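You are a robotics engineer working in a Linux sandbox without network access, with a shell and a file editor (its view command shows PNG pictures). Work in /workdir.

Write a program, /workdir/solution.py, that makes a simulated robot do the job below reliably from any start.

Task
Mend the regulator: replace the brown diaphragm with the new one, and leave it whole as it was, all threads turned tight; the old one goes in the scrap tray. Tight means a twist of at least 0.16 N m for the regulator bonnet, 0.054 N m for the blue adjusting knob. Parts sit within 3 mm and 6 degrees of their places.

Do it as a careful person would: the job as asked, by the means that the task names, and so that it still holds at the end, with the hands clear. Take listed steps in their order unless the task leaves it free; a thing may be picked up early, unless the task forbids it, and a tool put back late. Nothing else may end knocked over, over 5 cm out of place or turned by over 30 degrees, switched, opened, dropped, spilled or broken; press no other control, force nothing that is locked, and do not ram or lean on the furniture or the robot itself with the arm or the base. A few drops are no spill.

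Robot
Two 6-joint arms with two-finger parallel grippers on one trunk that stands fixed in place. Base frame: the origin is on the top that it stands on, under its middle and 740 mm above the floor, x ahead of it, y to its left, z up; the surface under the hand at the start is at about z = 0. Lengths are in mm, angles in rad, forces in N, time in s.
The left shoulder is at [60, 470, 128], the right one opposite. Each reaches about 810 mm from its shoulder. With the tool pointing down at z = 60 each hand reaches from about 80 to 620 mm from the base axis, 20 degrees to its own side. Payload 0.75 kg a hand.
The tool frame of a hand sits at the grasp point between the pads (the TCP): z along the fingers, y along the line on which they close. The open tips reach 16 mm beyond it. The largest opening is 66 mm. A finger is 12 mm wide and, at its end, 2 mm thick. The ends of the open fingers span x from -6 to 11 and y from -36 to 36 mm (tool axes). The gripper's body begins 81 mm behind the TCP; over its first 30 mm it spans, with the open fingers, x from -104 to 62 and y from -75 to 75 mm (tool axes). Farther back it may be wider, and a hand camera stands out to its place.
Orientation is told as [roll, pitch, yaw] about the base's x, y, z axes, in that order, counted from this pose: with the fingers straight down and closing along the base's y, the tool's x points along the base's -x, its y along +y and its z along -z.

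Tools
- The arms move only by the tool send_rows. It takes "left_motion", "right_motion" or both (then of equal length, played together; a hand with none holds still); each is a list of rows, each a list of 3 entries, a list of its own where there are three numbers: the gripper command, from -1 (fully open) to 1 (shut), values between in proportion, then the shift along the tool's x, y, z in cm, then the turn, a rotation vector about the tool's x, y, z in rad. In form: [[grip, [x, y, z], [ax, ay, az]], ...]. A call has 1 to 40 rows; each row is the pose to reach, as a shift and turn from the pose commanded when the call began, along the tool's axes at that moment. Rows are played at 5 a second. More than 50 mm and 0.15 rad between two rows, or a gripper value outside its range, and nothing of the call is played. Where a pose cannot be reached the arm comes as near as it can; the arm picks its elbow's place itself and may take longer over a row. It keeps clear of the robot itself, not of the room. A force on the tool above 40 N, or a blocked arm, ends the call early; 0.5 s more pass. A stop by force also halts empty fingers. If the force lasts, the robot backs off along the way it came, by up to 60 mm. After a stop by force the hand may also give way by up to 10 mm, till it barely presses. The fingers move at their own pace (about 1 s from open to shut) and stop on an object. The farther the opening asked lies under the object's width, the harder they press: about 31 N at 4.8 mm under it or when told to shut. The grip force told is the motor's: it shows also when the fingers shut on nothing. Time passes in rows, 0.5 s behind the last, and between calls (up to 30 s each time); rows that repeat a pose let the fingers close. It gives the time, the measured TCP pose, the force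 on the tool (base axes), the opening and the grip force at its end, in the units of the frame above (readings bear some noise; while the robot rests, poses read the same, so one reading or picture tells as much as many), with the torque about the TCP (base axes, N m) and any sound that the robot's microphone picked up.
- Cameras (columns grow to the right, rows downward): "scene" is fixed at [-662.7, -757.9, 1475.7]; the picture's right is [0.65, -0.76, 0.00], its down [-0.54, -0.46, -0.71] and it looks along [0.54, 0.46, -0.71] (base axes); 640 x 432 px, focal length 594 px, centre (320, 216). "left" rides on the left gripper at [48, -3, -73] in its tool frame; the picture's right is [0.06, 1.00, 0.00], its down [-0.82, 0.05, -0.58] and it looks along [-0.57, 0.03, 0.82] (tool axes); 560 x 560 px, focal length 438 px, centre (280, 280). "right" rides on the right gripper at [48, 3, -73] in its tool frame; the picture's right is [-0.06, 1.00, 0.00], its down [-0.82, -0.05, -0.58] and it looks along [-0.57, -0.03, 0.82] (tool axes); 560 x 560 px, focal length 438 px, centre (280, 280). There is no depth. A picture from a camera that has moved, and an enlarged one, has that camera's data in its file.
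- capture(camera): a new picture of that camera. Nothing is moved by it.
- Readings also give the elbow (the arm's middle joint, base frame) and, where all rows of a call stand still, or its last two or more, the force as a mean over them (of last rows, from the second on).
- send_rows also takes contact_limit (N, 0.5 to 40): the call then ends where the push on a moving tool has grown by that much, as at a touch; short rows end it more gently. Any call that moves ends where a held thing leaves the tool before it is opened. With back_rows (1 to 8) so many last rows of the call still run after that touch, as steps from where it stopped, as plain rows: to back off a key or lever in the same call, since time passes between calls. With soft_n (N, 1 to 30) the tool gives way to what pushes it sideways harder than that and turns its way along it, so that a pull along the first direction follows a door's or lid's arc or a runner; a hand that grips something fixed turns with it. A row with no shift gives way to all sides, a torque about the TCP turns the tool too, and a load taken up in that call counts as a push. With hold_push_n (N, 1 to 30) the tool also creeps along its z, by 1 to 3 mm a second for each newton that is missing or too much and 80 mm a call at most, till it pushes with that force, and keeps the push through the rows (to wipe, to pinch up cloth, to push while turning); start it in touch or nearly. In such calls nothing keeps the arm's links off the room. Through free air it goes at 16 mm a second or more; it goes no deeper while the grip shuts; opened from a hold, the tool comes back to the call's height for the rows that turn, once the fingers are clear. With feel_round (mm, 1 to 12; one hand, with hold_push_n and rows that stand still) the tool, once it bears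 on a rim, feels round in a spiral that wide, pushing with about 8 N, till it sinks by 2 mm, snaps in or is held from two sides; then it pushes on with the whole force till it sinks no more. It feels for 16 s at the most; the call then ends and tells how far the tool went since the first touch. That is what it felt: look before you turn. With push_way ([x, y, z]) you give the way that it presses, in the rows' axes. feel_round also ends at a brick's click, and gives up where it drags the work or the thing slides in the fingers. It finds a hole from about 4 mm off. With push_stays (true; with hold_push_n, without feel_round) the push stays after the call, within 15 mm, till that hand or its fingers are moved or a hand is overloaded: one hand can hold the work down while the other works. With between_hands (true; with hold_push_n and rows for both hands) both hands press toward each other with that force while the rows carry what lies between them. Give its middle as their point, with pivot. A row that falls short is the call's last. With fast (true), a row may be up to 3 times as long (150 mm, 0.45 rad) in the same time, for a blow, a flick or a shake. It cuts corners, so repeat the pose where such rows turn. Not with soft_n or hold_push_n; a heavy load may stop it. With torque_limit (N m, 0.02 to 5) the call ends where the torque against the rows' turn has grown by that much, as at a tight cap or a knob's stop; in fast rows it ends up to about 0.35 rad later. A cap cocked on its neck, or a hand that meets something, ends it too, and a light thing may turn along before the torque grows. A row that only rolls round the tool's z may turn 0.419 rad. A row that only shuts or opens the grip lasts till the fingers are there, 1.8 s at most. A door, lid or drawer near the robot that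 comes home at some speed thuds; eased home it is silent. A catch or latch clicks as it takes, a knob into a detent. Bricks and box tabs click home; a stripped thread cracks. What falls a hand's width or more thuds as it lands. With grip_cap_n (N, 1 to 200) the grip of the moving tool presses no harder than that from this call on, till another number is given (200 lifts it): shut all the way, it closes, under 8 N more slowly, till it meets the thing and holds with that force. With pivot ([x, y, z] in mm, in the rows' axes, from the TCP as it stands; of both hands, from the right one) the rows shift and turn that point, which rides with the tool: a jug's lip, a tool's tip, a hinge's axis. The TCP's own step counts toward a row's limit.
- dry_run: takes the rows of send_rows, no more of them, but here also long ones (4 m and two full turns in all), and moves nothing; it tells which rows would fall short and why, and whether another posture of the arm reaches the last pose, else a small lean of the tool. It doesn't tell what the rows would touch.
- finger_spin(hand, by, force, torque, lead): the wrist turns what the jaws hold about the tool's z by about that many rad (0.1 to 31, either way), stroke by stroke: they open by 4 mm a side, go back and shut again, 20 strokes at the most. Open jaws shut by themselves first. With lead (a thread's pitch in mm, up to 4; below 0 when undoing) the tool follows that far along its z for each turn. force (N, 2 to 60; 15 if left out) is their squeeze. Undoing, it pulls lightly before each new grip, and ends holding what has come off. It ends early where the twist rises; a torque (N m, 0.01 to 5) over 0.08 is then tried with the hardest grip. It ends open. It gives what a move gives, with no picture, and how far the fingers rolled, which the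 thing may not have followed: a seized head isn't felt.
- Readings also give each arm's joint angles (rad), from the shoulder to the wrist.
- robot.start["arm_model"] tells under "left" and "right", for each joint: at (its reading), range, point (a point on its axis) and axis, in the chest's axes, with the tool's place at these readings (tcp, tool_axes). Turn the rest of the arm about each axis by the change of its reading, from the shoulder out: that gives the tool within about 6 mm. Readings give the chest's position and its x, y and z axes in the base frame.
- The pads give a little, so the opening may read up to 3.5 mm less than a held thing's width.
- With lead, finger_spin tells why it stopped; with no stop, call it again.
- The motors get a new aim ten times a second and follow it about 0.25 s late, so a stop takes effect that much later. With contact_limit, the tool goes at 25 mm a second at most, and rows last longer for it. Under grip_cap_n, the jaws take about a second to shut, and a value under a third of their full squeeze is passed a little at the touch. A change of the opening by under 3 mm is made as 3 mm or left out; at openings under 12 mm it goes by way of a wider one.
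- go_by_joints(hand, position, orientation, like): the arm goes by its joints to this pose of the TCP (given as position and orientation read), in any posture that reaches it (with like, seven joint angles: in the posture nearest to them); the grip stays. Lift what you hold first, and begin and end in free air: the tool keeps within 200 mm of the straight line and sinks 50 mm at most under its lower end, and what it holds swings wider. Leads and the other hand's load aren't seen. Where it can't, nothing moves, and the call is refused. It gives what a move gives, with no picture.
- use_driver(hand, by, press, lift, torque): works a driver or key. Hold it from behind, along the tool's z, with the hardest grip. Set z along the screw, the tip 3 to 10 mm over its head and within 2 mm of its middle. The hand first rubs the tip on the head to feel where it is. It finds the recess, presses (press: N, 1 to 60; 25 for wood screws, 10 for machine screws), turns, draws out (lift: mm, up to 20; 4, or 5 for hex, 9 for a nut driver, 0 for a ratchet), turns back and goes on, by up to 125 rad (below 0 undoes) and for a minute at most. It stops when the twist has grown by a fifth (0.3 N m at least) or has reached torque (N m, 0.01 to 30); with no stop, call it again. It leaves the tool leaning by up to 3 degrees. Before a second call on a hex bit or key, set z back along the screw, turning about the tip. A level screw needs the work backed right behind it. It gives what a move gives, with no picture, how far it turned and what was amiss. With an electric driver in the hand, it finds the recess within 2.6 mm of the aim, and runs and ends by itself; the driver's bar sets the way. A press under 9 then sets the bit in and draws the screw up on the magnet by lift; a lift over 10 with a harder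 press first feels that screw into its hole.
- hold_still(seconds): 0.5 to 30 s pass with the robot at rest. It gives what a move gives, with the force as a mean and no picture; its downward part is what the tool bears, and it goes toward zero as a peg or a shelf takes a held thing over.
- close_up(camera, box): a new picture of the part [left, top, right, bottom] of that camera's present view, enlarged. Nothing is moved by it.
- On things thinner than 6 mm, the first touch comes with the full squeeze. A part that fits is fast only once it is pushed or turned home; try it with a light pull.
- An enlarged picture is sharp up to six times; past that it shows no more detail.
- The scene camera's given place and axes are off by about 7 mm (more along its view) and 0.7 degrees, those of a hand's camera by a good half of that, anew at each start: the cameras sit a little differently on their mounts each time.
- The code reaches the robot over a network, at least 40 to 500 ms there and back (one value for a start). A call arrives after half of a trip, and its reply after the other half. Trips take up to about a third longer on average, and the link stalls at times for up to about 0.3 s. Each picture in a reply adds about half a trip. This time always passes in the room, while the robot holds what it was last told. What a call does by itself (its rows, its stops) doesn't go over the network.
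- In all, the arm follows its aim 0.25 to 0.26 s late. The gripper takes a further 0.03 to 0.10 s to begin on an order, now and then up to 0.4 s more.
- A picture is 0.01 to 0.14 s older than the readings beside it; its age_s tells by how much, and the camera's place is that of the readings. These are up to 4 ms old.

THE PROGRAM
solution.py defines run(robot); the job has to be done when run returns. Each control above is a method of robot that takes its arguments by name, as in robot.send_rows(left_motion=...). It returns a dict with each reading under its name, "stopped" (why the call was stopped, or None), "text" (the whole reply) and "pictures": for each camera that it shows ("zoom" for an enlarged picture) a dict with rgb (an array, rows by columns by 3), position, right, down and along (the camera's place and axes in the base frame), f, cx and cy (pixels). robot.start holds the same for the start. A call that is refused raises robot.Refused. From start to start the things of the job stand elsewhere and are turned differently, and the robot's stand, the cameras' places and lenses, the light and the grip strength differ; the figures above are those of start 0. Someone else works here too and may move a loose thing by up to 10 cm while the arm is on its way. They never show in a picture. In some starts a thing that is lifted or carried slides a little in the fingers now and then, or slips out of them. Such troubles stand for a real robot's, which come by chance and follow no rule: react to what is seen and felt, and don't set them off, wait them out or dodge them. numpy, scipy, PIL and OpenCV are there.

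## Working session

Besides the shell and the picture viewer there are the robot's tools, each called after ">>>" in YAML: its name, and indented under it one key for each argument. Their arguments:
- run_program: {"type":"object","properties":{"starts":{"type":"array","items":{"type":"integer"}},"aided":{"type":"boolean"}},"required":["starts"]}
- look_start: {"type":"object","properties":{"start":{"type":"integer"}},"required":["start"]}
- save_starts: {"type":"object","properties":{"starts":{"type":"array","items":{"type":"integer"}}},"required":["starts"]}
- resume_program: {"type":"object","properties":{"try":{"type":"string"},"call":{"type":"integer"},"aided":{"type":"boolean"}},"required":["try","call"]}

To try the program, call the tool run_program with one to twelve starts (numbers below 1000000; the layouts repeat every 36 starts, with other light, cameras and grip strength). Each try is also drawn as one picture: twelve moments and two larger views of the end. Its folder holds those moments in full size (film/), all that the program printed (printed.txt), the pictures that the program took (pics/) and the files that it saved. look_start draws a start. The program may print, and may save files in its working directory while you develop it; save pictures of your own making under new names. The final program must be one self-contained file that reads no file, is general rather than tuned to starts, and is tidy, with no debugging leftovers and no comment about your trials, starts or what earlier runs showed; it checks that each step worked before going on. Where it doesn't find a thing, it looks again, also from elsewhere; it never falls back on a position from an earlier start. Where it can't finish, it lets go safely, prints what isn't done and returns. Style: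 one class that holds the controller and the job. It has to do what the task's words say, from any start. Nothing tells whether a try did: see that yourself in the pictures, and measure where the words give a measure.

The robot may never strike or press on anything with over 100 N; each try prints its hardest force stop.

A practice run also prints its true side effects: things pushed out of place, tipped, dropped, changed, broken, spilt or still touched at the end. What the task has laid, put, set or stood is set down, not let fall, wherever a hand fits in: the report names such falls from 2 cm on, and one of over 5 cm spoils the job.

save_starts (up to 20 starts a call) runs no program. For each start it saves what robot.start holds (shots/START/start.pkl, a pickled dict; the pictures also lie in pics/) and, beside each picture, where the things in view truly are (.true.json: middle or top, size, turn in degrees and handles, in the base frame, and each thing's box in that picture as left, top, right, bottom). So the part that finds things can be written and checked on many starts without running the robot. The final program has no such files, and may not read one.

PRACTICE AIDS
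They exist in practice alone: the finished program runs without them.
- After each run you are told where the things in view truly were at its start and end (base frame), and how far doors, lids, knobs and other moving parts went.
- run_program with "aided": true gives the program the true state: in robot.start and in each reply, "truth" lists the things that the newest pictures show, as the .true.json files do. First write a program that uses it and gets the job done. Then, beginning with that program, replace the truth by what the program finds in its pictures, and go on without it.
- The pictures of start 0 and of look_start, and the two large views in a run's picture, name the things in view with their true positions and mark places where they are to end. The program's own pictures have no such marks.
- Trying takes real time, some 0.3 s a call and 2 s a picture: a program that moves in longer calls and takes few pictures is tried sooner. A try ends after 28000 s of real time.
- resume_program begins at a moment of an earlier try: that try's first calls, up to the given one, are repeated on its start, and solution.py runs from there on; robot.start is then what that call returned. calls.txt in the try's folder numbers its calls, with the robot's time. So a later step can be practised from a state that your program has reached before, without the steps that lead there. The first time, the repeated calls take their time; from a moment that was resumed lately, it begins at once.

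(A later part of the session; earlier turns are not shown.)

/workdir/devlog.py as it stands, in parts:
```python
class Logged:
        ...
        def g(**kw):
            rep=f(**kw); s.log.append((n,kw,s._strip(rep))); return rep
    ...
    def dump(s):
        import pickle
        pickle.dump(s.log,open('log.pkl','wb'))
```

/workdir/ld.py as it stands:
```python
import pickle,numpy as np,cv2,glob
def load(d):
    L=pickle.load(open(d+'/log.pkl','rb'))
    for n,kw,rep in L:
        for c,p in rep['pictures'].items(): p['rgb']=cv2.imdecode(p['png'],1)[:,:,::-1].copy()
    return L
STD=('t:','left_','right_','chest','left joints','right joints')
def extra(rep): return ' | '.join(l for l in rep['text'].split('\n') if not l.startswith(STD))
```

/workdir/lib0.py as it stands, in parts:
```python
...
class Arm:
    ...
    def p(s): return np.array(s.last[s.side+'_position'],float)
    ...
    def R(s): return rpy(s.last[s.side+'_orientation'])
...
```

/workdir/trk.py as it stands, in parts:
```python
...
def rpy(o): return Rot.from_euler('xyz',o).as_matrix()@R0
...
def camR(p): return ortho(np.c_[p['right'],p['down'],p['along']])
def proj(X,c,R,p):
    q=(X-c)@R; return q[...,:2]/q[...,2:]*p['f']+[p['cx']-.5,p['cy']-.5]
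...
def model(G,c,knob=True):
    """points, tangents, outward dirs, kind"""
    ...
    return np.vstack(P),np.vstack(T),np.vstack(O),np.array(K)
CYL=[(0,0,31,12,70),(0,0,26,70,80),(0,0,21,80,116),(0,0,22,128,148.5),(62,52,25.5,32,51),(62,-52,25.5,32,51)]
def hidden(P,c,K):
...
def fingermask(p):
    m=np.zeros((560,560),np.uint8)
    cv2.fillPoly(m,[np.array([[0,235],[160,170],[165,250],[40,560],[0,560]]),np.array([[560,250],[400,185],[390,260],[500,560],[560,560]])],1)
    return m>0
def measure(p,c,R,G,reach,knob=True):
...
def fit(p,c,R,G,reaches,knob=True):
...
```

View /workdir/v/a.jpg

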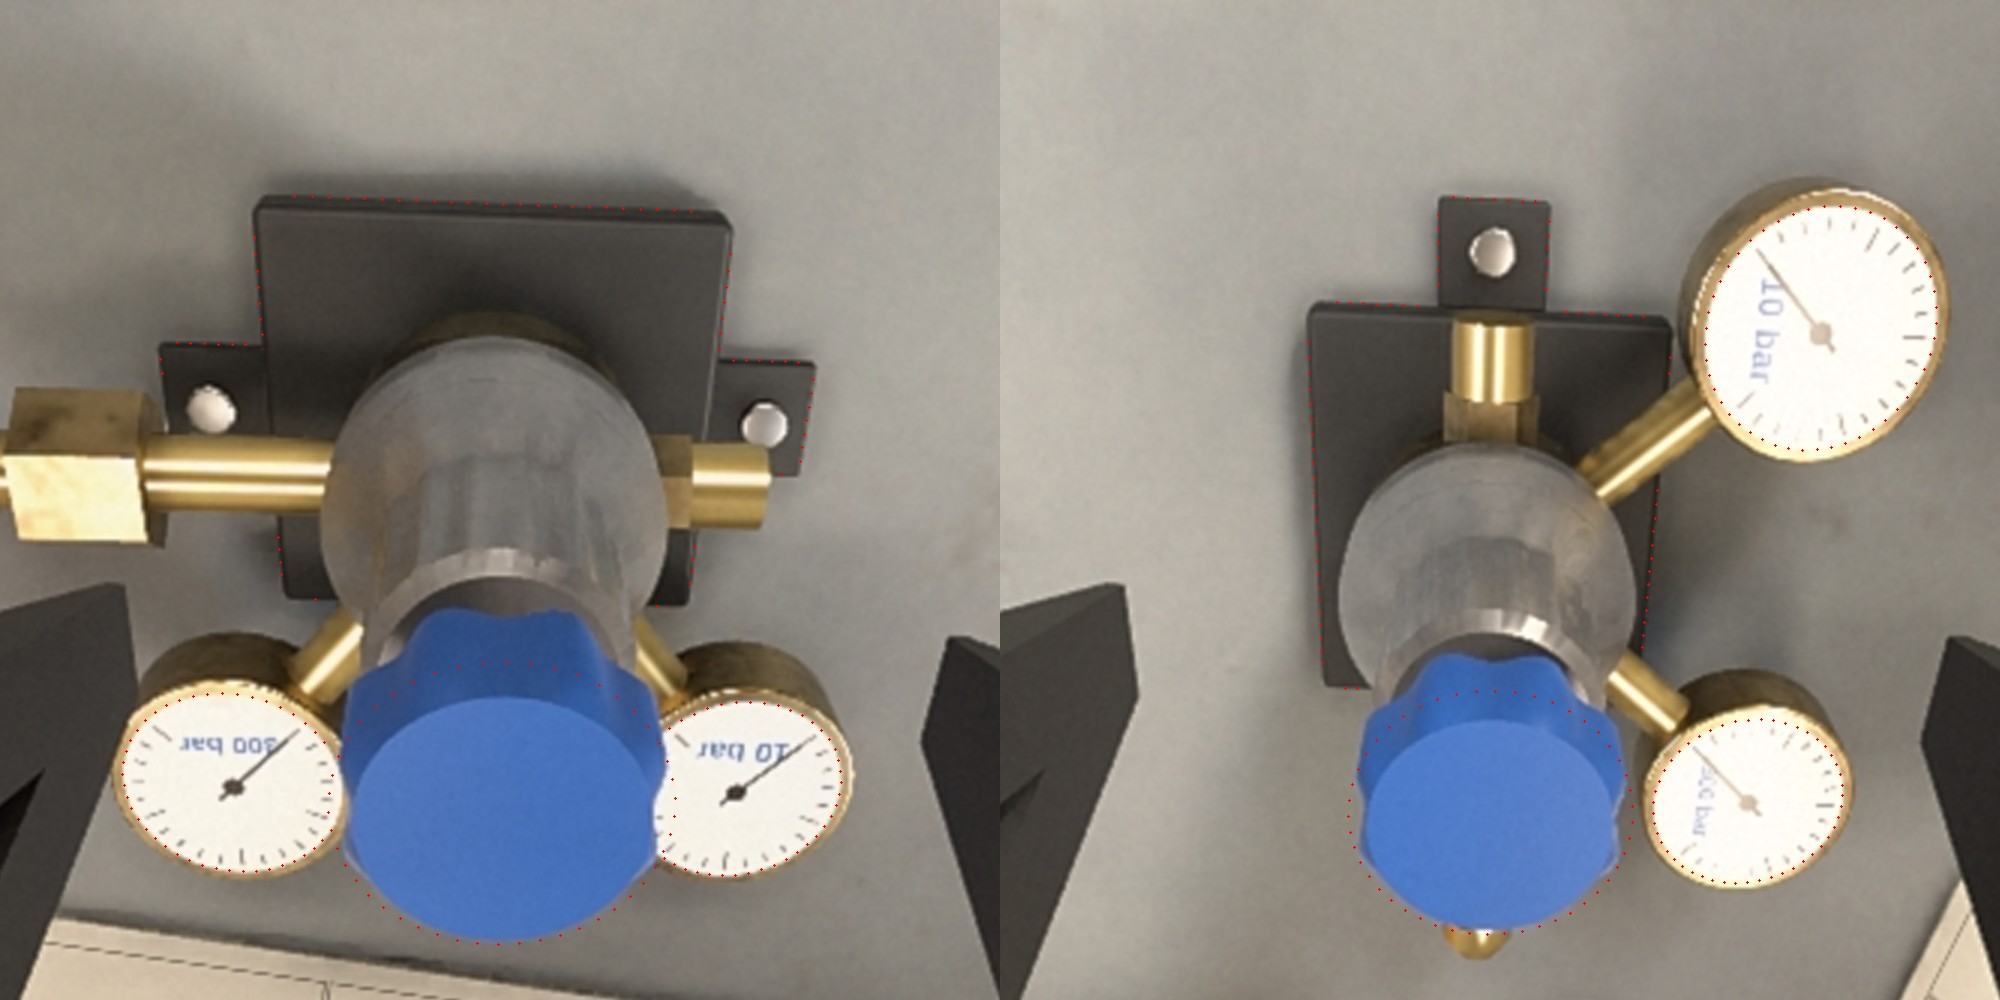

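```bash
cd /workdir; cat > ba3.py <<'E'
from trk import *
import pickle,sys
import scipy.sparse as sp
from scipy.sparse.linalg import spsolve
np.set_printoptions(suppress=True,precision=2,linewidth=200)
D=pickle.load(open('ba1.pkl','rb'))
G=dict(gx=62.3,gy=52.3,gz=50.5,gr=22.1,px=40,py=45,pz=10,pb=.3,tx=12,ty=67.2,tz=1.5,kr=19.5)
sift=cv2.SIFT_create(1500,contrastThreshold=.02)
keys=['gx','gy','gz','gr','px','pz','pb','tx','ty','tz']
def skew(v): 
    z=0*v[:,0];return np.stack([np.c_[z,-v[:,2],v[:,1]],np.c_[v[:,2],z,-v[:,0]],np.c_[-v[:,1],v[:,0],z]],1)
def jac(X,c,R,p):
    d=X-c;q=d@R;f=p['f'];z=0*q[:,0]
    A=np.stack([np.c_[f/q[:,2],z,-f*q[:,0]/q[:,2]**2],np.c_[z,f/q[:,2],-f*q[:,1]/q[:,2]**2]],1)@R.T
    return A,np.concatenate([-A,A@skew(d)/200],2)
out={}
for run,reg in(('005_start8',[300,270,0]),('005_start1',[250,70,0]),('005_start4',[300,120,0])):
    L=load('runs/'+run);V=[]
    for v in D[run]:
        if v['n']<60: continue
        v['p']=p=L[v['i']][2]['pictures']['left']
        v['c'],v['R']=fit(p,v['c'],v['R'],G,[3,2],knob=False)[:2]
        k,v['d']=sift.detectAndCompute(cv2.cvtColor(p['rgb'],cv2.COLOR_RGB2GRAY),(~fingermask(p)).astype(np.uint8));v['k']=np.array([a.pt for a in k])-.25
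        V.append(v)
    par={}
    def find(a):
        while par.setdefault(a,a)!=a:a=par[a]
        return a
    bf=cv2.BFMatcher()
    for a in range(len(V)):
        for b in range(a):
            m=[x for x,y in bf.knnMatch(V[a]['d'],V[b]['d'],2) if x.distance<.65*y.distance]
            if len(m)<15: continue
            pa=V[a]['k'][[x.queryIdx for x in m]];pb=V[b]['k'][[x.trainIdx for x in m]]
            H,inl=cv2.findHomography(pa,pb,cv2.RANSAC,1.0)
            if H is None or inl.sum()<15: continue
            for x,o in zip(m,inl[:,0]):
                if o: par[find((a,x.queryIdx))]=find((b,x.trainIdx))
    T={}
    for a in list(par): T.setdefault(find(a),[]).append(a)
    T=[t for t in T.values() if len(t)>=4 and len({a for a,_ in t})==len(t)]
    X=[];O=[]
    for t in T:
        A=np.zeros((3,3));b=np.zeros(3)
        for a,k in t:
            v=V[a];d=v['R']@np.r_[(v['k'][k]-279.5)/v['p']['f'],1];d/=np.linalg.norm(d);M=np.eye(3)-np.outer(d,d);A+=M;b+=M@v['c']
        if np.linalg.eigvalsh(A)[0]<.01: continue
        x=np.linalg.solve(A,b)
        if x[0]<60 or x[0]>500: continue
        O+=[(a,len(X),*V[a]['k'][k]) for a,k in t];X.append(x)
    X=np.array(X);O=np.array(O);nv=len(V);nb=len(keys);N=nb+6*nv+3*len(X);g=dict(G)
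    for it in range(16):
        rows=[];r=[];sc=3 if it<4 else 1 if it<8 else .4
        for j,v in enumerate(V):
            ok,m,n,K=measure(v['p'],v['c'],v['R'],g,2.5,False);P=model(g,v['c'],False)[0][ok];n=n[ok]
            A,B=jac(P,v['c'],v['R'],v['p']);e=((proj(P,v['c'],v['R'],v['p'])-m[ok])*n).sum(1)
            J=np.zeros((len(P),N));J[:,nb+6*j:nb+6*j+6]=np.einsum('ni,nij->nj',n,B)
            for q,k in enumerate(keys):
                dP=(model({**g,k:g[k]+.01},v['c'],False)[0][ok]-P)/.01;J[:,q]=np.einsum('ni,nij,nj->n',n,A,dP)
            rows.append(sp.csr_matrix(J));r.append(e)
            o=O[O[:,0]==j];ix=o[:,1].astype(int)
            if not len(o):continue
            A,B=jac(X[ix],v['c'],v['R'],v['p']);e=proj(X[ix],v['c'],v['R'],v['p'])-o[:,2:]
            J=np.zeros((len(o),2,N));J[:,:,nb+6*j:nb+6*j+6]=B
            for q,i in enumerate(ix): J[q,:,nb+6*nv+3*i:nb+6*nv+3*i+3]=A[q]
            rows.append(sp.csr_matrix(J.reshape(-1,N)));r.append(e.ravel())
        J=sp.vstack(rows);r=np.concatenate(r);w=1/(1+(r/sc)**2)
        H=J.T@sp.diags(w)@J+sp.eye(N)*1e-3;x=-spsolve(H.tocsc(),J.T@(w*r))
        for q,k in enumerate(keys): g[k]+=x[q]
        for j,v in enumerate(V):
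            d=x[nb+6*j:nb+6*j+6];v['c']=v['c']+d[:3];v['R']=Rot.from_rotvec(d[3:]/200).as_matrix()@v['R']
        X+=x[nb+6*nv:].reshape(-1,3)
    print(run,len(X),len(O),np.median(np.abs(r)),{k:round(float(v),2) for k,v in g.items()})
    out[run]=[dict(i=v['i'],c=v['c']+reg,R=v['R'],nf=int((O[:,0]==j).sum()),rep={k:x for k,x in L[v['i']-1][2].items() if k not in('pictures','truth')},cn=v['p']['position'],Rn=camR(v['p'])) for j,v in enumerate(V)]
    out[run+'_model']=L[0][2]['arm_model']
    for v in out[run]: print(v['i'],v['nf'],v['c']-v['cn'],np.degrees(Rot.from_matrix(v['R']@v['Rn'].T).as_rotvec()),np.round(v['rep']['left_wrist_force'],0))
pickle.dump(out,open('ba3.pkl','wb'))
E
time python3 ba3.py
```

```text
005_start8 568 5105 0.10323129891017402 {'gx': 62.3, 'gy': 52.3, 'gz': 50.5, 'gr': 22.1, 'px': 39.94, 'py': 45.0, 'pz': 10.02, 'pb': 0.61, 'tx': 12.0, 'ty': 67.09, 'tz': 1.81, 'kr': 19.5}
2 274 [-5.13 -2.52  3.39] [ 1.89 -1.94 -0.5 ] [ 6. -8.  6.]
4 244 [-5.49 -2.49  3.51] [ 2.18 -1.73 -0.52] [-7.  5. -6.]
6 270 [-5.61 -1.85  3.55] [ 2.2  -1.73 -0.81] [ 0. -2.  6.]
8 246 [-5.81 -1.42  3.44] [ 2.16 -1.71 -1.07] [ 0. -0.  5.]
10 275 [-5.3  -1.84  3.58] [ 2.19 -1.74 -0.91] [-1.  1. -7.]
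12 244 [-5.33 -1.41  3.1 ] [ 1.97 -1.91 -1.03] [ 7. -7.  4.]
14 195 [-5.22 -1.35  3.15] [ 1.8  -1.95 -1.18] [ 6. -7.  5.]
16 228 [-5.07 -2.02  3.58] [ 1.82 -1.99 -0.86] [ 0.  1. -6.]
18 151 [-4.03 -2.63  3.91] [ 2.41 -1.56 -0.81] [-9.  6. -5.]
20 122 [-2.63 -4.6   4.34] [ 2.65 -1.28 -0.71] [-12.   6.  -5.]
22 187 [-3.36  1.24  6.45] [ 2.52 -1.56 -0.72] [ 8. -5.  6.]
24 69 [-1.71  3.21  6.93] [ 2.74 -1.89 -0.74] [-8.  4. -7.]
26 25 [-0.1   3.58  7.39] [ 2.65 -2.1  -0.74] [-5.  3. -5.]
28 13 [4.62 1.75 8.79] [ 2.55 -1.99 -0.72] [-7.  6. -7.]
30 293 [-5.48 -2.04  3.25] [ 2.07 -1.86 -0.75] [ 9. -7.  4.]
32 162 [-4.8  -5.43  3.35] [ 1.66 -1.84 -0.77] [-6.  7. -4.]
34 26 [-2.43 -8.15  3.05] [ 1.56 -2.04 -0.73] [-7.  7. -6.]
36 18 [-1.41 -8.48  3.41] [ 1.47 -2.27 -0.79] [-3.  2. -1.]
38 300 [-5.41 -2.16  3.21] [ 2.05 -1.87 -0.76] [ 7. -8.  3.]
40 199 [-6.4  -3.23  2.27] [ 1.6  -2.23 -0.69] [-6. 10. -7.]
42 176 [-5.31 -0.38  4.41] [ 2.64 -1.24 -0.68] [ 7. -6.  3.]
44 224 [-4.1  -2.17  4.11] [ 1.31 -2.1  -0.72] [-3.  6. -5.]
46 91 [-5.91 -8.36  2.63] [ 0.48 -2.45 -0.61] [-4. 13. -7.]
48 315 [-5.48 -1.94  3.23] [ 2.02 -1.89 -0.75] [ 7. -8.  3.]
50 215 [-5.3  -4.63  3.28] [ 1.77 -2.11 -0.83] [-6.  8. -6.]
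52 245 [-6.04  0.86  2.17] [ 2.37 -1.56 -0.76] [ 6. -4.  5.]
54 298 [-5.46 -1.91  3.22] [ 2.04 -1.86 -0.75] [-6.  6. -8.]
005_start1 534 4231 0.10865153516242938 {'gx': 62.3, 'gy': 52.3, 'gz': 50.5, 'gr': 22.1, 'px': 39.58, 'py': 45.0, 'pz': 10.57, 'pb': -0.6, 'tx': 12.03, 'ty': 67.45, 'tz': 2.37, 'kr': 19.5}
2 256 [ 5.05  4.65 -1.91] [ 0.55  0.02 -2.9 ] [-5. 12. -7.]
4 208 [ 4.17  3.64 -4.14] [ 0.7  -0.12 -2.76] [-6. 14. -8.]
6 226 [ 3.57  3.97 -4.66] [ 0.67 -0.16 -2.94] [  7. -16.   5.]
8 205 [ 3.32  4.08 -4.77] [ 0.69 -0.11 -3.04] [  8. -16.   3.]
10 231 [ 3.68  3.82 -4.43] [ 0.68 -0.11 -2.95] [-1.  2. -6.]
12 233 [ 4.75  4.49 -1.37] [ 0.61  0.34 -3.13] [  6. -15.   4.]
14 120 [ 3.64  4.75 -3.11] [ 0.55 -0.03 -3.16] [  5. -15.   2.]
16 230 [ 3.75  4.32 -3.72] [ 0.57 -0.15 -3.02] [ 0. -3. -7.]
18 110 [ 0.74  3.51 -6.2 ] [ 0.01 -0.37 -2.81] [-8. 14. -6.]
20 103 [ 0.18  2.33 -5.31] [-0.45 -0.08 -2.48] [-12.  15.  -7.]
22 160 [ 5.91  3.97 -3.66] [ 0.64  0.06 -2.95] [  5. -14.   6.]
24 51 [ 5.18  2.55 -5.45] [ 0.74 -0.3  -2.87] [-2.  5. -6.]
26 0 [ 4.9   1.57 -7.09] [ 0.72 -0.3  -2.94] [ 4. -7.  3.]
28 0 [-1.27  1.1  -4.05] [ 0.66 -1.33 -2.75] [-7. 10. -7.]
30 261 [ 4.36  4.06 -3.36] [ 0.63 -0.05 -2.93] [-1.  5. -1.]
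32 114 [ 2.06  2.96 -3.86] [ 0.7  -0.25 -2.85] [-6. 19. -8.]
34 51 [ 0.79  1.35 -5.  ] [ 0.82 -0.37 -2.76] [-15.  19.  -9.]
36 0 [-2.71 -3.7  -9.6 ] [ 1.83 -0.94 -2.9 ] [-7. 18. -9.]
38 266 [ 5.22  4.59 -2.95] [ 0.62  0.14 -3.  ] [  6. -16.   6.]
40 246 [ 3.16  3.12 -4.23] [ 0.59 -0.14 -2.61] [-5. 34. -7.]
42 163 [ 5.45  5.28 -3.47] [ 0.76  0.14 -3.07] [  6. -10.   4.]
44 261 [ 5.14  5.44 -2.24] [ 0.51 -0.13 -3.07] [-2. 10. -6.]
46 240 [ 4.7   5.03 -2.77] [ 0.53 -0.2  -3.04] [-2.  9. -4.]
48 185 [ 6.93  2.93 -4.77] [ 0.91  0.25 -2.89] [-9.  8. -6.]
52 126 [ 5.08  2.06 -6.59] [ 0.29 -0.1  -2.82] [-8.  6. -6.]
54 185 [ 6.65  2.76 -5.23] [ 0.84  0.25 -2.9 ] [ 12. -12.   5.]
005_start4 616 5045 0.10458206019293925 {'gx': 62.3, 'gy': 52.3, 'gz': 50.5, 'gr': 22.1, 'px': 39.97, 'py': 45.0, 'pz': 10.63, 'pb': -0.53, 'tx': 12.1, 'ty': 67.91, 'tz': 2.64, 'kr': 19.5}
2 339 [-1.74  7.   11.05] [-1.94  2.5  -0.44] [-5. 10. -7.]
4 299 [-2.16  6.47  8.05] [-2.1   1.88 -0.47] [-7. 11. -7.]
6 276 [-1.74  5.37  7.21] [-2.1   1.93 -0.17] [ 6. -9.  4.]
8 169 [-1.89  4.27  7.03] [-2.08  1.96  0.1 ] [  6. -10.   5.]
10 277 [-1.88  5.01  7.59] [-2.1   1.96 -0.1 ] [-1.  4. -6.]
12 199 [-1.12  4.91 10.35] [-2.    2.57  0.05] [  7. -12.   4.]
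14 172 [-2.34  4.26  9.47] [-1.84  2.53  0.24] [  6. -12.   4.]
16 228 [-1.74  5.37 10.7 ] [-1.88  2.6  -0.04] [ 1. -2. -6.]
18 119 [-3.2   5.39  6.13] [-2.44  1.18 -0.23] [-9. 10. -7.]
20 0 [-6.08 -9.77  7.31] [ 0.42  0.21 -0.45] [-16.  14.  -7.]
22 153 [-1.69  7.49  7.72] [-2.07  2.05 -0.06] [  8. -10.   5.]
24 0 [9.72 7.04 2.55] [-2.15  3.46 -0.15] [-7.  8. -6.]
26 0 [ 5.74 16.4  -2.48] [-4.04  2.48 -0.12] [-4.  5. -3.]
28 0 [6.46 5.59 2.08] [-2.16  2.11 -0.07] [-9.  9. -7.]
30 338 [-0.97  5.88 10.78] [-2.02  2.52 -0.21] [  7. -12.   5.]
32 166 [-1.26  3.69 10.03] [-2.07  2.39 -0.27] [-5. 11. -6.]
34 34 [ 0.51 -0.    6.21] [-1.74  2.25 -0.4 ] [-8. 14. -8.]
36 0 [-0.09 -0.55  5.21] [-1.71  1.99 -0.52] [-4.  8. -4.]
38 320 [-0.97  5.99 10.88] [-2.03  2.53 -0.22] [  8. -14.   5.]
40 264 [-1.68  4.46  9.9 ] [-1.87  2.21 -0.38] [-7. 22. -9.]
42 211 [ 0.84  6.82 11.23] [-2.3   2.66 -0.04] [ 7. -8.  5.]
44 215 [-3.46  6.39 10.82] [-1.63  2.73 -0.09] [-3.  9. -6.]
46 87 [-0.71  1.38 11.15] [-1.6   2.57 -0.67] [-5. 18. -8.]
48 343 [-1.56  6.03  7.63] [-2.15  2.04 -0.08] [  8. -11.   6.]
50 241 [-0.84  6.68  8.21] [-2.01  2.5  -0.13] [-6. 11. -6.]
52 244 [-2.13  5.21  7.56] [-2.28  1.49  0.13] [ 8. -9.  4.]
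54 351 [-1.21  6.38  8.22] [-2.17  2.1  -0.13] [-7. 10. -5.]
real	0m30.157s
user	0m33.308s
sys	0m1.526s
```

```bash
cd /workdir; cat > ba4.py <<'E'
from trk import *
import pickle,sys
np.set_printoptions(suppress=True,precision=2,linewidth=200)
D=pickle.load(open('ba3.pkl','rb'))
def chain(m,q):
    R=np.eye(3);t=np.zeros(3);A=[];P=[]
    for j in (0,1,3,4,5,6):
        a=np.array(m['axis'][j]);a=a/np.linalg.norm(a);p=np.array(m['point'][j])
        A.append(R@a);P.append(R@p+t+[0,0,128])
        Q=Rot.from_rotvec(a*(q[j]-m['at'][j])).as_matrix()
        t=R@(p-Q@p)+t;R=R@Q
    return np.array(A),np.array(P),R@m['tcp']+t+[0,0,128],R@np.array(m['tool_axes']).T
for run,reg in(('005_start8',[300,270,0]),('005_start1',[250,70,0]),('005_start4',[300,120,0])):
    V=[v for v in D[run] if v['nf']>20];m=D[run+'_model']['left']
    JJ=[];Y=[]
    for v in V:
        A,P,tcp,Rt=chain(m,v['rep']['left_joint angles'])
        Rt=rpy(v['rep']['left_orientation'])
        J=np.zeros((6,13))
        J[:3,:6]=np.cross(A,v['cn']-P).T*np.pi/180;J[3:,:6]=A.T
        J[:3,6:9]=Rt;J[3:,9:12]=Rt;J[:3,12]=(v['cn']-reg)/100
        JJ.append(J);Y.append(np.r_[v['c']-v['cn'],np.degrees(Rot.from_matrix(v['R']@v['Rn'].T).as_rotvec())])
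    JJ=np.array(JJ);Y=np.array(Y);W=np.array([1,1,1,4,4,4])*2
    pr=np.diag(1/np.array([2,2,2,3,3,3,3,3,3,.4,.4,.4,2]))
    x=np.linalg.lstsq(np.vstack([(JJ*W[:,None]).reshape(-1,13),pr]),np.r_[(Y*W).ravel(),np.zeros(13)],rcond=None)[0]
    print(run,'joints',x[:6],'mount',x[6:9],x[9:12],'scale',x[12])
    E=Y-JJ@x
    print(E.std(0))
    for k,(v,e,J) in enumerate(zip(V,E,JJ)):
        dq=np.linalg.lstsq(np.vstack([J[:,:6]*W[:,None],np.eye(6)*2]),np.r_[e*W,np.zeros(6)],rcond=None)[0]
        if run!='005_start1':print(v['i'],e,'  dq',dq,np.array(v['rep']['left_joint angles'])[[0,1,3,4,5,6]])
E
python3 ba4.py
```

```text
005_start8 joints [ 1.38  0.14  0.31 -2.84 -0.75  0.63] mount [ 5.6  -1.14 -7.35] [-0.19  0.34 -0.04] scale 0.12478304769126566
[0.37 0.4  0.46 0.07 0.1  0.04]
2 [-0.33 -0.4  -0.12  0.02  0.02 -0.01]   dq [ 0.1   0.02  0.    0.01 -0.    0.08] [ 0.83 -0.29  1.78 -0.    1.66  0.83]
4 [-0.31  0.2  -0.08  0.01 -0.02 -0.02]   dq [ 0.02 -0.07  0.08 -0.02 -0.02 -0.  ] [ 0.7  -0.16  1.66 -0.    1.66  0.7 ]
6 [-0.12  0.35  0.03  0.04 -0.02  0.01]   dq [-0.02 -0.05  0.05 -0.04  0.02 -0.01] [ 0.7  -0.16  1.77 -0.    1.53  0.7 ]
8 [-0.07  0.47 -0.06  0.01 -0.02  0.03]   dq [-0.05 -0.06  0.07 -0.02 -0.01 -0.01] [ 0.7  -0.15  1.86 -0.    1.43  0.7 ]
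10 [ 0.14  0.36  0.05  0.02 -0.03  0.  ]   dq [-0.05 -0.03  0.01 -0.04  0.   -0.04] [ 0.7  -0.15  1.79 -0.    1.52  0.7 ]
12 [ 0.    0.12 -0.37  0.   -0.03  0.02]   dq [-0.01 -0.02  0.08 -0.02 -0.08  0.02] [ 0.79 -0.24  1.93 -0.    1.46  0.79]
14 [ 0.05 -0.3  -0.29  0.03  0.03  0.04]   dq [ 0.02  0.07 -0.    0.01 -0.02  0.06] [ 0.87 -0.3   2.05 -0.    1.4   0.87]
16 [-0.1  -0.46  0.15  0.02  0.04  0.01]   dq [ 0.06  0.06 -0.07  0.02  0.05  0.07] [ 0.87 -0.31  1.93 -0.    1.53  0.87]
18 [ 0.12  0.37  0.12 -0.16 -0.08  0.05]   dq [-0.09 -0.08  0.05  0.07 -0.11 -0.07] [ 0.59 -0.01  1.64  0.16  1.76  0.6 ]
20 [ 0.34  0.6   0.48 -0.24 -0.05  0.13]   dq [-0.15 -0.07 -0.01  0.15 -0.06 -0.06] [0.48 0.24 1.37 0.27 2.   0.53]
22 [ 0.6  -0.57  1.48  0.08  0.22  0.01]   dq [-0.01  0.22 -0.41  0.06  0.4  -0.  ] [ 0.65 -0.3   1.88 -0.    1.57  0.05]
24 [-0.12 -0.79  0.4   0.11 -0.07  0.02]   dq [ 0.18  0.05 -0.11 -0.11  0.05  0.19] [ 0.56 -0.26  1.84 -0.    1.56 -0.64]
26 [-0.52 -0.98  0.16  0.06 -0.15  0.01]   dq [ 0.25 -0.02 -0.01 -0.11 -0.06  0.25] [ 0.56 -0.26  1.84 -0.    1.56 -1.01]
30 [-0.23  0.08 -0.26  0.04 -0.02  0.01]   dq [ 0.03 -0.03  0.07 -0.04 -0.03  0.04] [ 0.76 -0.22  1.8  -0.01  1.56  0.76]
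32 [-0.43  0.08  0.39 -0.01  0.06 -0.  ]   dq [ 0.03 -0.05 -0.01  0.05  0.09  0.02] [ 0.83 -0.16  1.75 -0.    1.56  1.43]
34 [-0.29 -0.16 -0.23  0.06 -0.09  0.  ]   dq [ 0.08 -0.02  0.05 -0.1  -0.04  0.08] [ 0.81 -0.05  1.62 -0.    1.57  2.  ]
38 [-0.14 -0.14 -0.28  0.03 -0.02  0.01]   dq [ 0.05  0.    0.04 -0.03 -0.04  0.06] [ 0.77 -0.22  1.81 -0.    1.55  0.76]
40 [ 0.6   0.09 -0.81  0.04 -0.06 -0.  ]   dq [-0.06  0.05  0.07 -0.07 -0.12 -0.06] [ 0.96  0.02  1.54 -0.01  1.58  0.96]
42 [-1.12  0.08  0.26  0.02 -0.09  0.01]   dq [ 0.11 -0.22  0.1  -0.05  0.05  0.11] [ 0.44 -0.41  1.98 -0.    1.58  0.44]
44 [ 0.34 -0.72  0.79  0.04  0.21 -0.03]   dq [-0.06  0.19 -0.25  0.16  0.17 -0.08] [ 1.08 -0.44  2.01 -0.01  1.59  1.07]
46 [ 0.47 -0.4  -0.63 -0.01 -0.03 -0.09]   dq [-0.04  0.1  -0.03 -0.03 -0.1  -0.11] [ 1.23  0.23  1.28 -0.01  1.65  2.13]
48 [-0.25  0.15 -0.27 -0.01 -0.04  0.01]   dq [ 0.02 -0.06  0.1  -0.02 -0.06  0.03] [ 0.77 -0.22  1.81 -0.01  1.56  0.77]
50 [ 0.11  0.03 -0.16  0.03  0.15  0.07]   dq [-0.06  0.05  0.    0.09  0.06 -0.  ] [ 0.89 -0.09  1.7  -0.19  1.76  0.87]
52 [-0.44  0.09 -0.43 -0.02 -0.26 -0.01]   dq [ 0.08 -0.15  0.16 -0.12 -0.23  0.02] [ 0.59 -0.34  1.95  0.25  1.38  0.56]
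54 [-0.28  0.05 -0.28  0.01 -0.02  0.01]   dq [ 0.04 -0.04  0.09 -0.02 -0.05  0.04] [ 0.76 -0.24  1.82 -0.    1.56  0.76]
005_start1 joints [-0.17  0.26 -0.03 -0.6   0.31 -3.08] mount [-2.12  0.95  4.46] [0.08 0.2  0.05] scale 0.8103335400158257
[0.93 0.93 1.3  0.15 0.16 0.07]
005_start4 joints [-1.24 -0.44 -0.43  2.71  0.31 -1.38] mount [2.19 2.71 2.75] [ 0.11  0.23 -0.09] scale 1.5421682922675357
[1.4  0.73 1.91 0.12 0.28 0.09]
2 [ 0.64  1.28  1.6  -0.13  0.12 -0.04]   dq [-0.21 -0.16 -0.07  0.15  0.16 -0.21] [ 1.1   0.12  1.32 -0.01  1.71  1.1 ]
4 [-0.87 -0.   -1.44 -0.03 -0.23  0.06]   dq [ 0.14 -0.17  0.45 -0.17 -0.39  0.16] [ 0.97  0.24  1.15 -0.01  1.75  0.97]
6 [-0.85 -0.27 -1.81 -0.   -0.22 -0.01]   dq [ 0.16 -0.07  0.38 -0.17 -0.4   0.13] [ 0.97  0.24  1.29 -0.01  1.62  0.98]
8 [-1.25 -0.72 -1.49  0.02 -0.2  -0.03]   dq [ 0.24 -0.01  0.25 -0.16 -0.31  0.2 ] [ 0.97  0.24  1.4  -0.01  1.52  0.98]
10 [-1.01 -0.54 -1.34  0.   -0.22  0.01]   dq [ 0.2  -0.05  0.27 -0.16 -0.31  0.19] [ 0.97  0.24  1.31 -0.01  1.61  0.98]
12 [ 0.3   0.28  1.76 -0.07  0.24 -0.09]   dq [-0.12 -0.03 -0.24  0.23  0.3  -0.21] [ 1.05  0.17  1.47 -0.01  1.52  1.05]
14 [-0.47  0.35  1.25 -0.06  0.11 -0.11]   dq [ 0.01 -0.12 -0.06  0.12  0.16 -0.11] [ 1.12  0.13  1.59 -0.01  1.44  1.12]
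16 [ 0.46  0.73  1.85 -0.08  0.15 -0.08]   dq [-0.15 -0.11 -0.17  0.15  0.25 -0.21] [ 1.12  0.12  1.48 -0.01  1.56  1.12]
18 [-2.74 -1.2  -4.87  0.21 -0.74  0.  ]   dq [ 0.51 -0.22  1.   -0.66 -1.07  0.18] [0.86 0.36 1.14 0.22 1.83 0.91]
22 [-1.57  0.76  0.15 -0.13 -0.16  0.  ]   dq [ 0.14 -0.33  0.34 -0.05 -0.18  0.14] [ 0.98  0.07  1.5  -0.01  1.59  0.38]
30 [ 0.51  0.49  1.74 -0.06  0.23 -0.05]   dq [-0.15 -0.02 -0.26  0.21  0.31 -0.18] [ 1.03  0.19  1.34 -0.01  1.63  1.03]
32 [ 0.96  0.51  0.32 -0.08  0.16  0.01]   dq [-0.19  0.   -0.04  0.17  0.04 -0.15] [ 1.07  0.26  1.22 -0.01  1.66  1.66]
34 [ 1.73 -1.04 -3.41  0.35  0.24  0.07]   dq [-0.12  0.48 -0.12  0.03  0.03 -0.03] [ 1.03  0.39  1.02 -0.01  1.73  2.23]
38 [ 0.5   0.62  1.82 -0.06  0.23 -0.08]   dq [-0.16 -0.04 -0.24  0.21  0.31 -0.21] [ 1.03  0.19  1.35 -0.01  1.63  1.04]
40 [-1.35 -0.88  0.31 -0.02 -0.14  0.11]   dq [ 0.21 -0.02 -0.06 -0.1  -0.01  0.29] [ 1.09  0.41  0.99 -0.01  1.75  1.12]
42 [ 4.49  0.86  3.28  0.07  0.82 -0.05]   dq [-0.86  0.6  -1.05  0.49  0.96 -0.87] [ 0.82 -0.17  1.76 -0.01  1.56  0.82]
44 [ 0.59  1.72  2.06 -0.13  0.11 -0.07]   dq [-0.22 -0.3  -0.03  0.12  0.23 -0.28] [ 1.25 -0.07  1.65 -0.01  1.56  1.25]
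46 [ 0.7  -0.02  1.26 -0.17  0.14  0.26]   dq [-0.11 -0.03 -0.15  0.18  0.03  0.2 ] [ 1.31  0.66  0.58 -0.01  1.91  2.08]
48 [ 0.   -0.09 -0.86 -0.   -0.05  0.  ]   dq [ 0.02  0.01  0.13 -0.04 -0.16  0.02] [ 0.93  0.09  1.47 -0.01  1.59  0.81]
50 [ 0.31 -0.41 -0.62 -0.09 -0.12 -0.14]   dq [ 0.03  0.06  0.   -0.07 -0.2  -0.07] [ 1.02  0.23  1.3  -0.19  1.85  0.86]
52 [-0.74  0.22 -0.93  0.12  0.04  0.15]   dq [ 0.07 -0.08  0.26 -0.08 -0.1   0.19] [ 0.81 -0.04  1.65  0.23  1.36  0.66]
54 [ 0.42  0.24 -0.26 -0.01  0.03 -0.04]   dq [-0.07  0.02  0.02  0.03 -0.04 -0.11] [ 0.93  0.07  1.48 -0.    1.59  0.81]
```

```bash
cd /workdir; sed -i 's/25.5,32,51)/25.5,32,48)/g' trk.py; sed -i 's/for it in range(16)/for it in range(20)/; s/sc=3 if it<4 else 1 if it<8/sc=4 if it<6 else 1.5 if it<11/' ba3.py; python3 ba3.py | grep start; sed -i "s/if run!='005_start1':/if run=='005_start4':/" ba4.py; python3 ba4.py
```

```text
005_start8 567 5100 0.09786635913603448 {'gx': 62.32, 'gy': 52.14, 'gz': 50.15, 'gr': 22.17, 'px': 39.94, 'py': 45.0, 'pz': 10.09, 'pb': 0.57, 'tx': 12.01, 'ty': 67.11, 'tz': 1.77, 'kr': 19.5}
005_start1 530 4215 0.10225054491161245 {'gx': 62.45, 'gy': 52.32, 'gz': 50.58, 'gr': 22.24, 'px': 39.73, 'py': 45.0, 'pz': 10.63, 'pb': -0.06, 'tx': 12.06, 'ty': 67.37, 'tz': 2.18, 'kr': 19.5}
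005_start4 612 5028 0.10134578702502028 {'gx': 62.25, 'gy': 52.16, 'gz': 51.03, 'gr': 22.2, 'px': 39.74, 'py': 45.0, 'pz': 12.85, 'pb': 2.66, 'tx': 11.96, 'ty': 66.97, 'tz': 2.71, 'kr': 19.5}
005_start8 joints [ 1.28  0.13  0.32 -2.77 -0.77  0.53] mount [ 5.51 -0.8  -7.33] [-0.14  0.36 -0.03] scale 0.18331103085250378
[0.3  0.31 0.32 0.06 0.07 0.03]
005_start1 joints [ 0.18  0.13  0.12 -0.98  0.22 -2.74] mount [-1.21  0.74  4.85] [0.1  0.02 0.05] scale 0.5767074338425648
[0.34 0.38 0.46 0.04 0.08 0.03]
005_start4 joints [-1.18 -0.34  0.01  2.7  -0.1  -1.09] mount [ 1.22  0.34 -0.64] [-0.24  0.35 -0.  ] scale 0.16561978625928725
[0.42 0.36 0.68 0.07 0.08 0.06]
2 [ 0.25  0.56  0.64 -0.08  0.01  0.  ]   dq [-0.08 -0.09 -0.    0.04  0.02 -0.07] [ 1.1   0.12  1.32 -0.01  1.71  1.1 ]
4 [ 0.02  0.02 -0.62 -0.   -0.04  0.05]   dq [ 0.   -0.02  0.13 -0.04 -0.12  0.04] [ 0.97  0.24  1.15 -0.01  1.75  0.97]
6 [-0.01 -0.17 -0.87  0.02 -0.03 -0.01]   dq [ 0.03  0.03  0.1  -0.04 -0.13  0.01] [ 0.97  0.24  1.29 -0.01  1.62  0.98]
8 [-0.57 -0.47 -0.69  0.02 -0.04 -0.04]   dq [ 0.11  0.03  0.07 -0.04 -0.1   0.07] [ 0.97  0.24  1.4  -0.01  1.52  0.98]
10 [-0.39 -0.37 -0.58  0.01 -0.06  0.  ]   dq [ 0.09  0.01  0.07 -0.06 -0.1   0.08] [ 0.97  0.24  1.31 -0.01  1.61  0.98]
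12 [-0.29 -0.06  0.39 -0.05  0.04 -0.05]   dq [ 0.03 -0.03 -0.03  0.05  0.03 -0.03] [ 1.05  0.17  1.47 -0.01  1.52  1.05]
14 [-0.53  0.19  0.69 -0.07  0.02 -0.1 ]   dq [ 0.05 -0.1   0.    0.05  0.05 -0.06] [ 1.12  0.13  1.59 -0.01  1.44  1.12]
16 [-0.    0.42  0.86 -0.07  0.   -0.06]   dq [-0.03 -0.1  -0.03  0.03  0.06 -0.08] [ 1.12  0.12  1.48 -0.01  1.56  1.12]
18 [-0.41 -0.34 -1.42  0.14 -0.08 -0.06]   dq [ 0.11  0.04  0.18 -0.15 -0.15  0.  ] [0.86 0.36 1.14 0.22 1.83 0.91]
22 [-0.11  0.76  0.4  -0.12  0.03 -0.02]   dq [-0.07 -0.15  0.11  0.08 -0.03 -0.09] [ 0.98  0.07  1.5  -0.01  1.59  0.38]
30 [-0.03  0.07  0.57 -0.02  0.07 -0.01]   dq [-0.02 -0.01 -0.07  0.06  0.09 -0.02] [ 1.03  0.19  1.34 -0.01  1.63  1.03]
32 [ 0.59 -0.25  0.6   0.03  0.13  0.03]   dq [-0.08  0.12 -0.25  0.09  0.2  -0.04] [ 1.07  0.26  1.22 -0.01  1.66  1.66]
34 [ 0.87 -0.42 -0.58  0.12  0.17  0.06]   dq [-0.08  0.21 -0.21  0.08  0.15 -0.  ] [ 1.03  0.39  1.02 -0.01  1.73  2.23]
38 [-0.04  0.22  0.66 -0.03  0.07 -0.04]   dq [-0.03 -0.04 -0.06  0.07  0.1  -0.06] [ 1.03  0.19  1.35 -0.01  1.63  1.04]
40 [-0.42 -0.39  0.66 -0.02  0.02  0.09]   dq [ 0.05  0.01 -0.14  0.03  0.1   0.14] [ 1.09  0.41  0.99 -0.01  1.75  1.12]
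42 [ 1.05  0.12  0.03  0.11  0.12 -0.02]   dq [-0.15  0.17 -0.15  0.    0.13 -0.16] [ 0.82 -0.17  1.76 -0.01  1.56  0.82]
44 [ 0.48  0.78  1.16 -0.12 -0.01 -0.03]   dq [-0.12 -0.16 -0.04  0.02  0.08 -0.14] [ 1.25 -0.07  1.65 -0.01  1.56  1.25]
46 [-0.09  0.4   0.13 -0.05 -0.01  0.18]   dq [ 0.   -0.12  0.16 -0.   -0.06  0.16] [ 1.31  0.66  0.58 -0.01  1.91  2.08]
48 [ 0.23  0.03 -0.61 -0.   -0.01 -0.02]   dq [-0.02  0.03  0.07 -0.01 -0.1  -0.04] [ 0.93  0.09  1.47 -0.01  1.59  0.81]
50 [-0.02 -0.02 -0.36 -0.05 -0.15 -0.05]   dq [ 0.04 -0.04  0.09 -0.09 -0.16  0.02] [ 1.02  0.23  1.3  -0.19  1.85  0.86]
52 [ 0.06 -0.01 -0.52  0.06  0.14 -0.02]   dq [-0.02  0.07  0.04  0.06  0.04 -0.04] [ 0.81 -0.04  1.65  0.23  1.36  0.66]
54 [ 0.2  -0.12 -0.48  0.01 -0.02 -0.01]   dq [-0.    0.05  0.03 -0.02 -0.07 -0.02] [ 0.93  0.07  1.48 -0.    1.59  0.81]
```

```bash
cd /workdir; cat > kin.py <<'E'
import numpy as np
from scipy.spatial.transform import Rotation as Rot
R0=np.diag([-1.,1,-1])
def rpy(o): return Rot.from_euler('xyz',o).as_matrix()@R0
JI=[0,1,3,4,5,6]
def chain(m,q):
    R=np.eye(3);t=np.zeros(3);A=[];P=[]
    for k,j in enumerate(JI):
        a=np.array(m['axis'][j]);a=a/np.linalg.norm(a);p=np.array(m['point'][j])
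        A.append(R@a);P.append(R@p+t+[0,0,128])
        Q=Rot.from_rotvec(a*(q[k]-m['at'][j])).as_matrix()
        t=R@(p-Q@p)+t;R=R@Q
    return np.array(A),np.array(P),R@m['tcp']+t+[0,0,128],R@np.array(m['tool_axes']).T
def jac(m,q):
    A,P,t,R=chain(m,q);return np.vstack([np.cross(A,t-P).T,A.T])
E
python3 - <<'E'
from ld import *
from kin import *
np.set_printoptions(suppress=True,precision=1,linewidth=200)
L=load('runs/005_start8');m=L[0][2]['arm_model']['left']
cp=np.array(L[0][2]['left_position']);cR=rpy(L[0][2]['left_orientation']);ql=np.array(L[0][2]['left_joint angles'])[JI]
for n,kw,r in L:
    if n!='send_rows':continue
    g,d,w=kw['left_motion'][-1];cp=cp+cR@d*10;cR=cR@Rot.from_rotvec(w).as_matrix()
    q=np.array(r['left_joint angles'])[JI];J=jac(m,q)
    e=np.r_[cp-r['left_position'],Rot.from_matrix(cR@rpy(r['left_orientation']).T).as_rotvec()]
    tau=(J*np.array([1e-3]*3+[1]*3)[:,None]).T@np.r_[r['left_wrist_force'],r['left_ft_torque']]
    print('fk',chain(m,q)[2]-r['left_position'],'dq',(q-ql)*100,'err mrad',np.linalg.solve(J,e)*1000,'tau',np.round(tau*10,1));ql=q
E
```

```text
fk [0.1 0.2 0.2] dq [ 35.9  -8.8  23.5  -0.2 -15.1  35.8] err mrad [ 3.1 -3.4 -7.7  2.4  1.1  5.3] tau [  1.    0.3 -31.6   2.  -16.7  -0. ]
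fk [0.4 0.3 0.3] dq [-13.8  12.8 -12.4   0.   -0.6 -13.5] err mrad [ -2.6  10.6 -22.1   2.2   3.1  -2.4] tau [ 1.2  8.  33.1  1.1 18.  -0.1]
fk [ 0.2 -0.2  0. ] dq [  0.2   0.1  11.4   0.  -12.9   0. ] err mrad [-2.6  7.   1.   1.7 -2.9 -0.7] tau [  3.8 -13.2 -16.6   2.4   0.4   0.1]
fk [-0.4  0.4 -0.1] dq [ 0.   0.9  8.9  0.  -9.8  0. ] err mrad [-3.2  6.3  4.1  2.2 -3.2 -3.5] tau [ -0.5 -13.3 -13.7  -0.1   2.2  -0.1]
fk [ 0.5 -0.1  0.4] dq [ 0.   0.  -6.7  0.   8.8  0.2] err mrad [ -3.5  -2.5 -22.    1.4   7.5  -3.5] tau [-0.1 17.8 22.2  0.   0.3 -0.2]
fk [-0.1  0.2  0.2] dq [ 8.9 -8.9 13.8  0.  -5.4  8.7] err mrad [-1.7 -5.1 -0.9  2.1 -3.2 -2. ] tau [ -1.3  -1.1 -32.2  -0.2 -17.   -0.1]
fk [ 0. -0.  0.] dq [ 8.  -5.6 11.6  0.  -6.2  8.1] err mrad [-1.  -6.6  3.8  2.9 -5.3  0.5] tau [  0.1  -4.2 -33.8   1.2 -15.    0.2]
fk [ 0.1  0.1 -0.2] dq [  0.   -1.  -11.2   0.   13.1   0.1] err mrad [ -2.2 -11.8  -4.1   3.5  -2.1  -2.3] tau [-2.2 13.5 17.2 -0.6 -2.3  0.1]
fk [-0.   0.  -0.2] dq [-27.5  30.  -29.2  16.6  22.4 -26.3] err mrad [ -2.6   9.4 -16.    4.7   7.   -3.4] tau [ 2.2  3.5 33.6 -3.4 15.6  0.1]
fk [-0.  -0.4 -0. ] dq [-11.   25.  -26.8  10.1  24.9  -7.2] err mrad [ -1.4  13.2 -16.6   5.4   6.4   1.9] tau [ 6.2  2.2 34.1 -3.5 17.   0.8]
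fk [0.2 0.3 0.5] dq [ 16.7 -54.7  50.7 -26.8 -43.2 -47.8] err mrad [ 0.3 -9.3  8.3  3.6 -6.1 -4.7] tau [ -2.1  -3.1 -34.7  -0.7 -16.5   0.2]
fk [-0.1 -0.1  0.3] dq [ -8.7   4.7  -4.    0.   -1.3 -69.1] err mrad [-2.2  5.2 -7.2  1.8 -0.4 -3.2] tau [ 2.4  8.3 34.7  1.6 14.3  0.2]
fk [-0.   0.1  0.2] dq [ -0.2   0.   -0.1   0.    0.  -37. ] err mrad [-1.6  4.8 -5.5  2.5 -0.9 -4.6] tau [-0.1  6.5 26.3  0.1 12.   0.4]
fk [0.3 0.2 0.3] dq [  0.   11.2 -14.5   0.    2.8 -62.3] err mrad [  1.6  11.  -12.5   1.9   3.7  -7.4] tau [-4.3  7.9 33.8 -2.9 14.6  0.1]
fk [-0.  -0.3  0. ] dq [ 20.3  -7.1  10.8  -0.4  -2.6 239.3] err mrad [ -1.  -11.8   8.9   7.2  -4.   -3.1] tau [ -2.7   1.1 -33.4  -1.4 -21.7  -0.5]
fk [-0.1 -0.1  0.1] dq [ 6.3  5.2 -4.9  0.4 -0.3 66.3] err mrad [  5.4   6.  -12.6   3.   -0.1   5.4] tau [-2.3  6.2 33.3 -2.4 19.3  0.1]
fk [-0.2  0.2  0.1] dq [ -2.   11.5 -12.9   0.    0.7  57.2] err mrad [-0.3  5.8 -9.3  3.6  4.1  7.7] tau [ 2.5  6.8 34.4  0.1 16.8 -0.2]
fk [-0.4  0.2 -0.1] dq [ 0.   0.   0.   0.   0.  37.2] err mrad [-0.7  4.4 -7.1  4.9  1.9  4.3] tau [ 2.   1.3 12.1  0.2  9.6 -0.3]
fk [-0.   0.1  0.1] dq [  -3.8  -17.1   18.5    0.    -1.1 -160.6] err mrad [-7.2 -9.   2.8  3.6  2.8 -4.3] tau [  4.2  -1.1 -33.9   4.1 -23.4   0.3]
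fk [-0.1 -0.1  0.2] dq [ 19.5  24.1 -26.9  -0.2   2.8  19.4] err mrad [-3.   0.6 -2.8  6.5 -1.8  2. ] tau [-2.   9.1 39.3  0.1 19.8  0. ]
fk [-0.  -0.2 -0.2] dq [-52.  -43.6  43.5   0.2  -0.5 -51.8] err mrad [ 1.5 -2.4  1.9  3.9  4.2  3.5] tau [  4.5  -2.  -30.3   2.9 -20.6   0.4]
fk [-0.2  0.  -0.1] dq [63.4 -2.8  3.1 -0.4  0.9 63.3] err mrad [ -8.3  11.1 -18.4   7.3  -0.1  -5.3] tau [ 0.   6.1 30.4  0.9 15.9 -0.4]
fk [0.2 0.3 0.2] dq [ 15.7  66.8 -72.9  -0.3   6.1 105.5] err mrad [-0.6 -2.4 -4.8 10.3 -2.8  6.1] tau [-2.5 14.  42.9 -1.8 24.1  0. ]
fk [ 0.2 -0.3 -0.1] dq [ -46.8  -44.7   53.     0.5   -8.6 -135.8] err mrad [ -4.9  -6.    4.4   5.7  -5.5 -10. ] tau [  1.5  -0.1 -31.7   0.2 -22.2   0.2]
fk [-0.3 -0.4  0.2] dq [ 12.6  13.1 -10.5 -18.7  20.1  10.4] err mrad [ -1.6   6.  -10.7   2.7   4.4  -0.6] tau [-3.   3.  30.7  3.6 13.3 -0.2]
fk [ 0.1  0.3 -0.3] dq [-29.9 -25.3  24.5  43.8 -38.4 -30.9] err mrad [-3.6 -5.7  4.9  8.3 -3.2 -4.9] tau [ -3.1  -6.7 -31.1   1.9 -14.8  -0.1]
fk [-0.1  0.4  0.2] dq [ 16.8  10.8 -12.6 -24.8  17.8  19.9] err mrad [-0.1  6.2 -9.   1.4  1.4 -4.1] tau [-1.6  9.6 37.1 -0.4 14.2 -0.1]
fk [-0.   0.3  0.3] dq [ 0.   0.  -0.2 -0.1  0.   0. ] err mrad [-0.3  6.  -7.1  2.8  1.1 -4.4] tau [ 1.1  3.5 22.6  2.2 12.4  0.1]
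fk [ 0.2  0.1 -0.2] dq [ 0.   0.2 -0.1  0.   0.   0. ] err mrad [-0.6  6.2 -6.3  3.5  0.9 -4.6] tau [-2.   3.1  9.7 -0.4  4.5  0.2]
```

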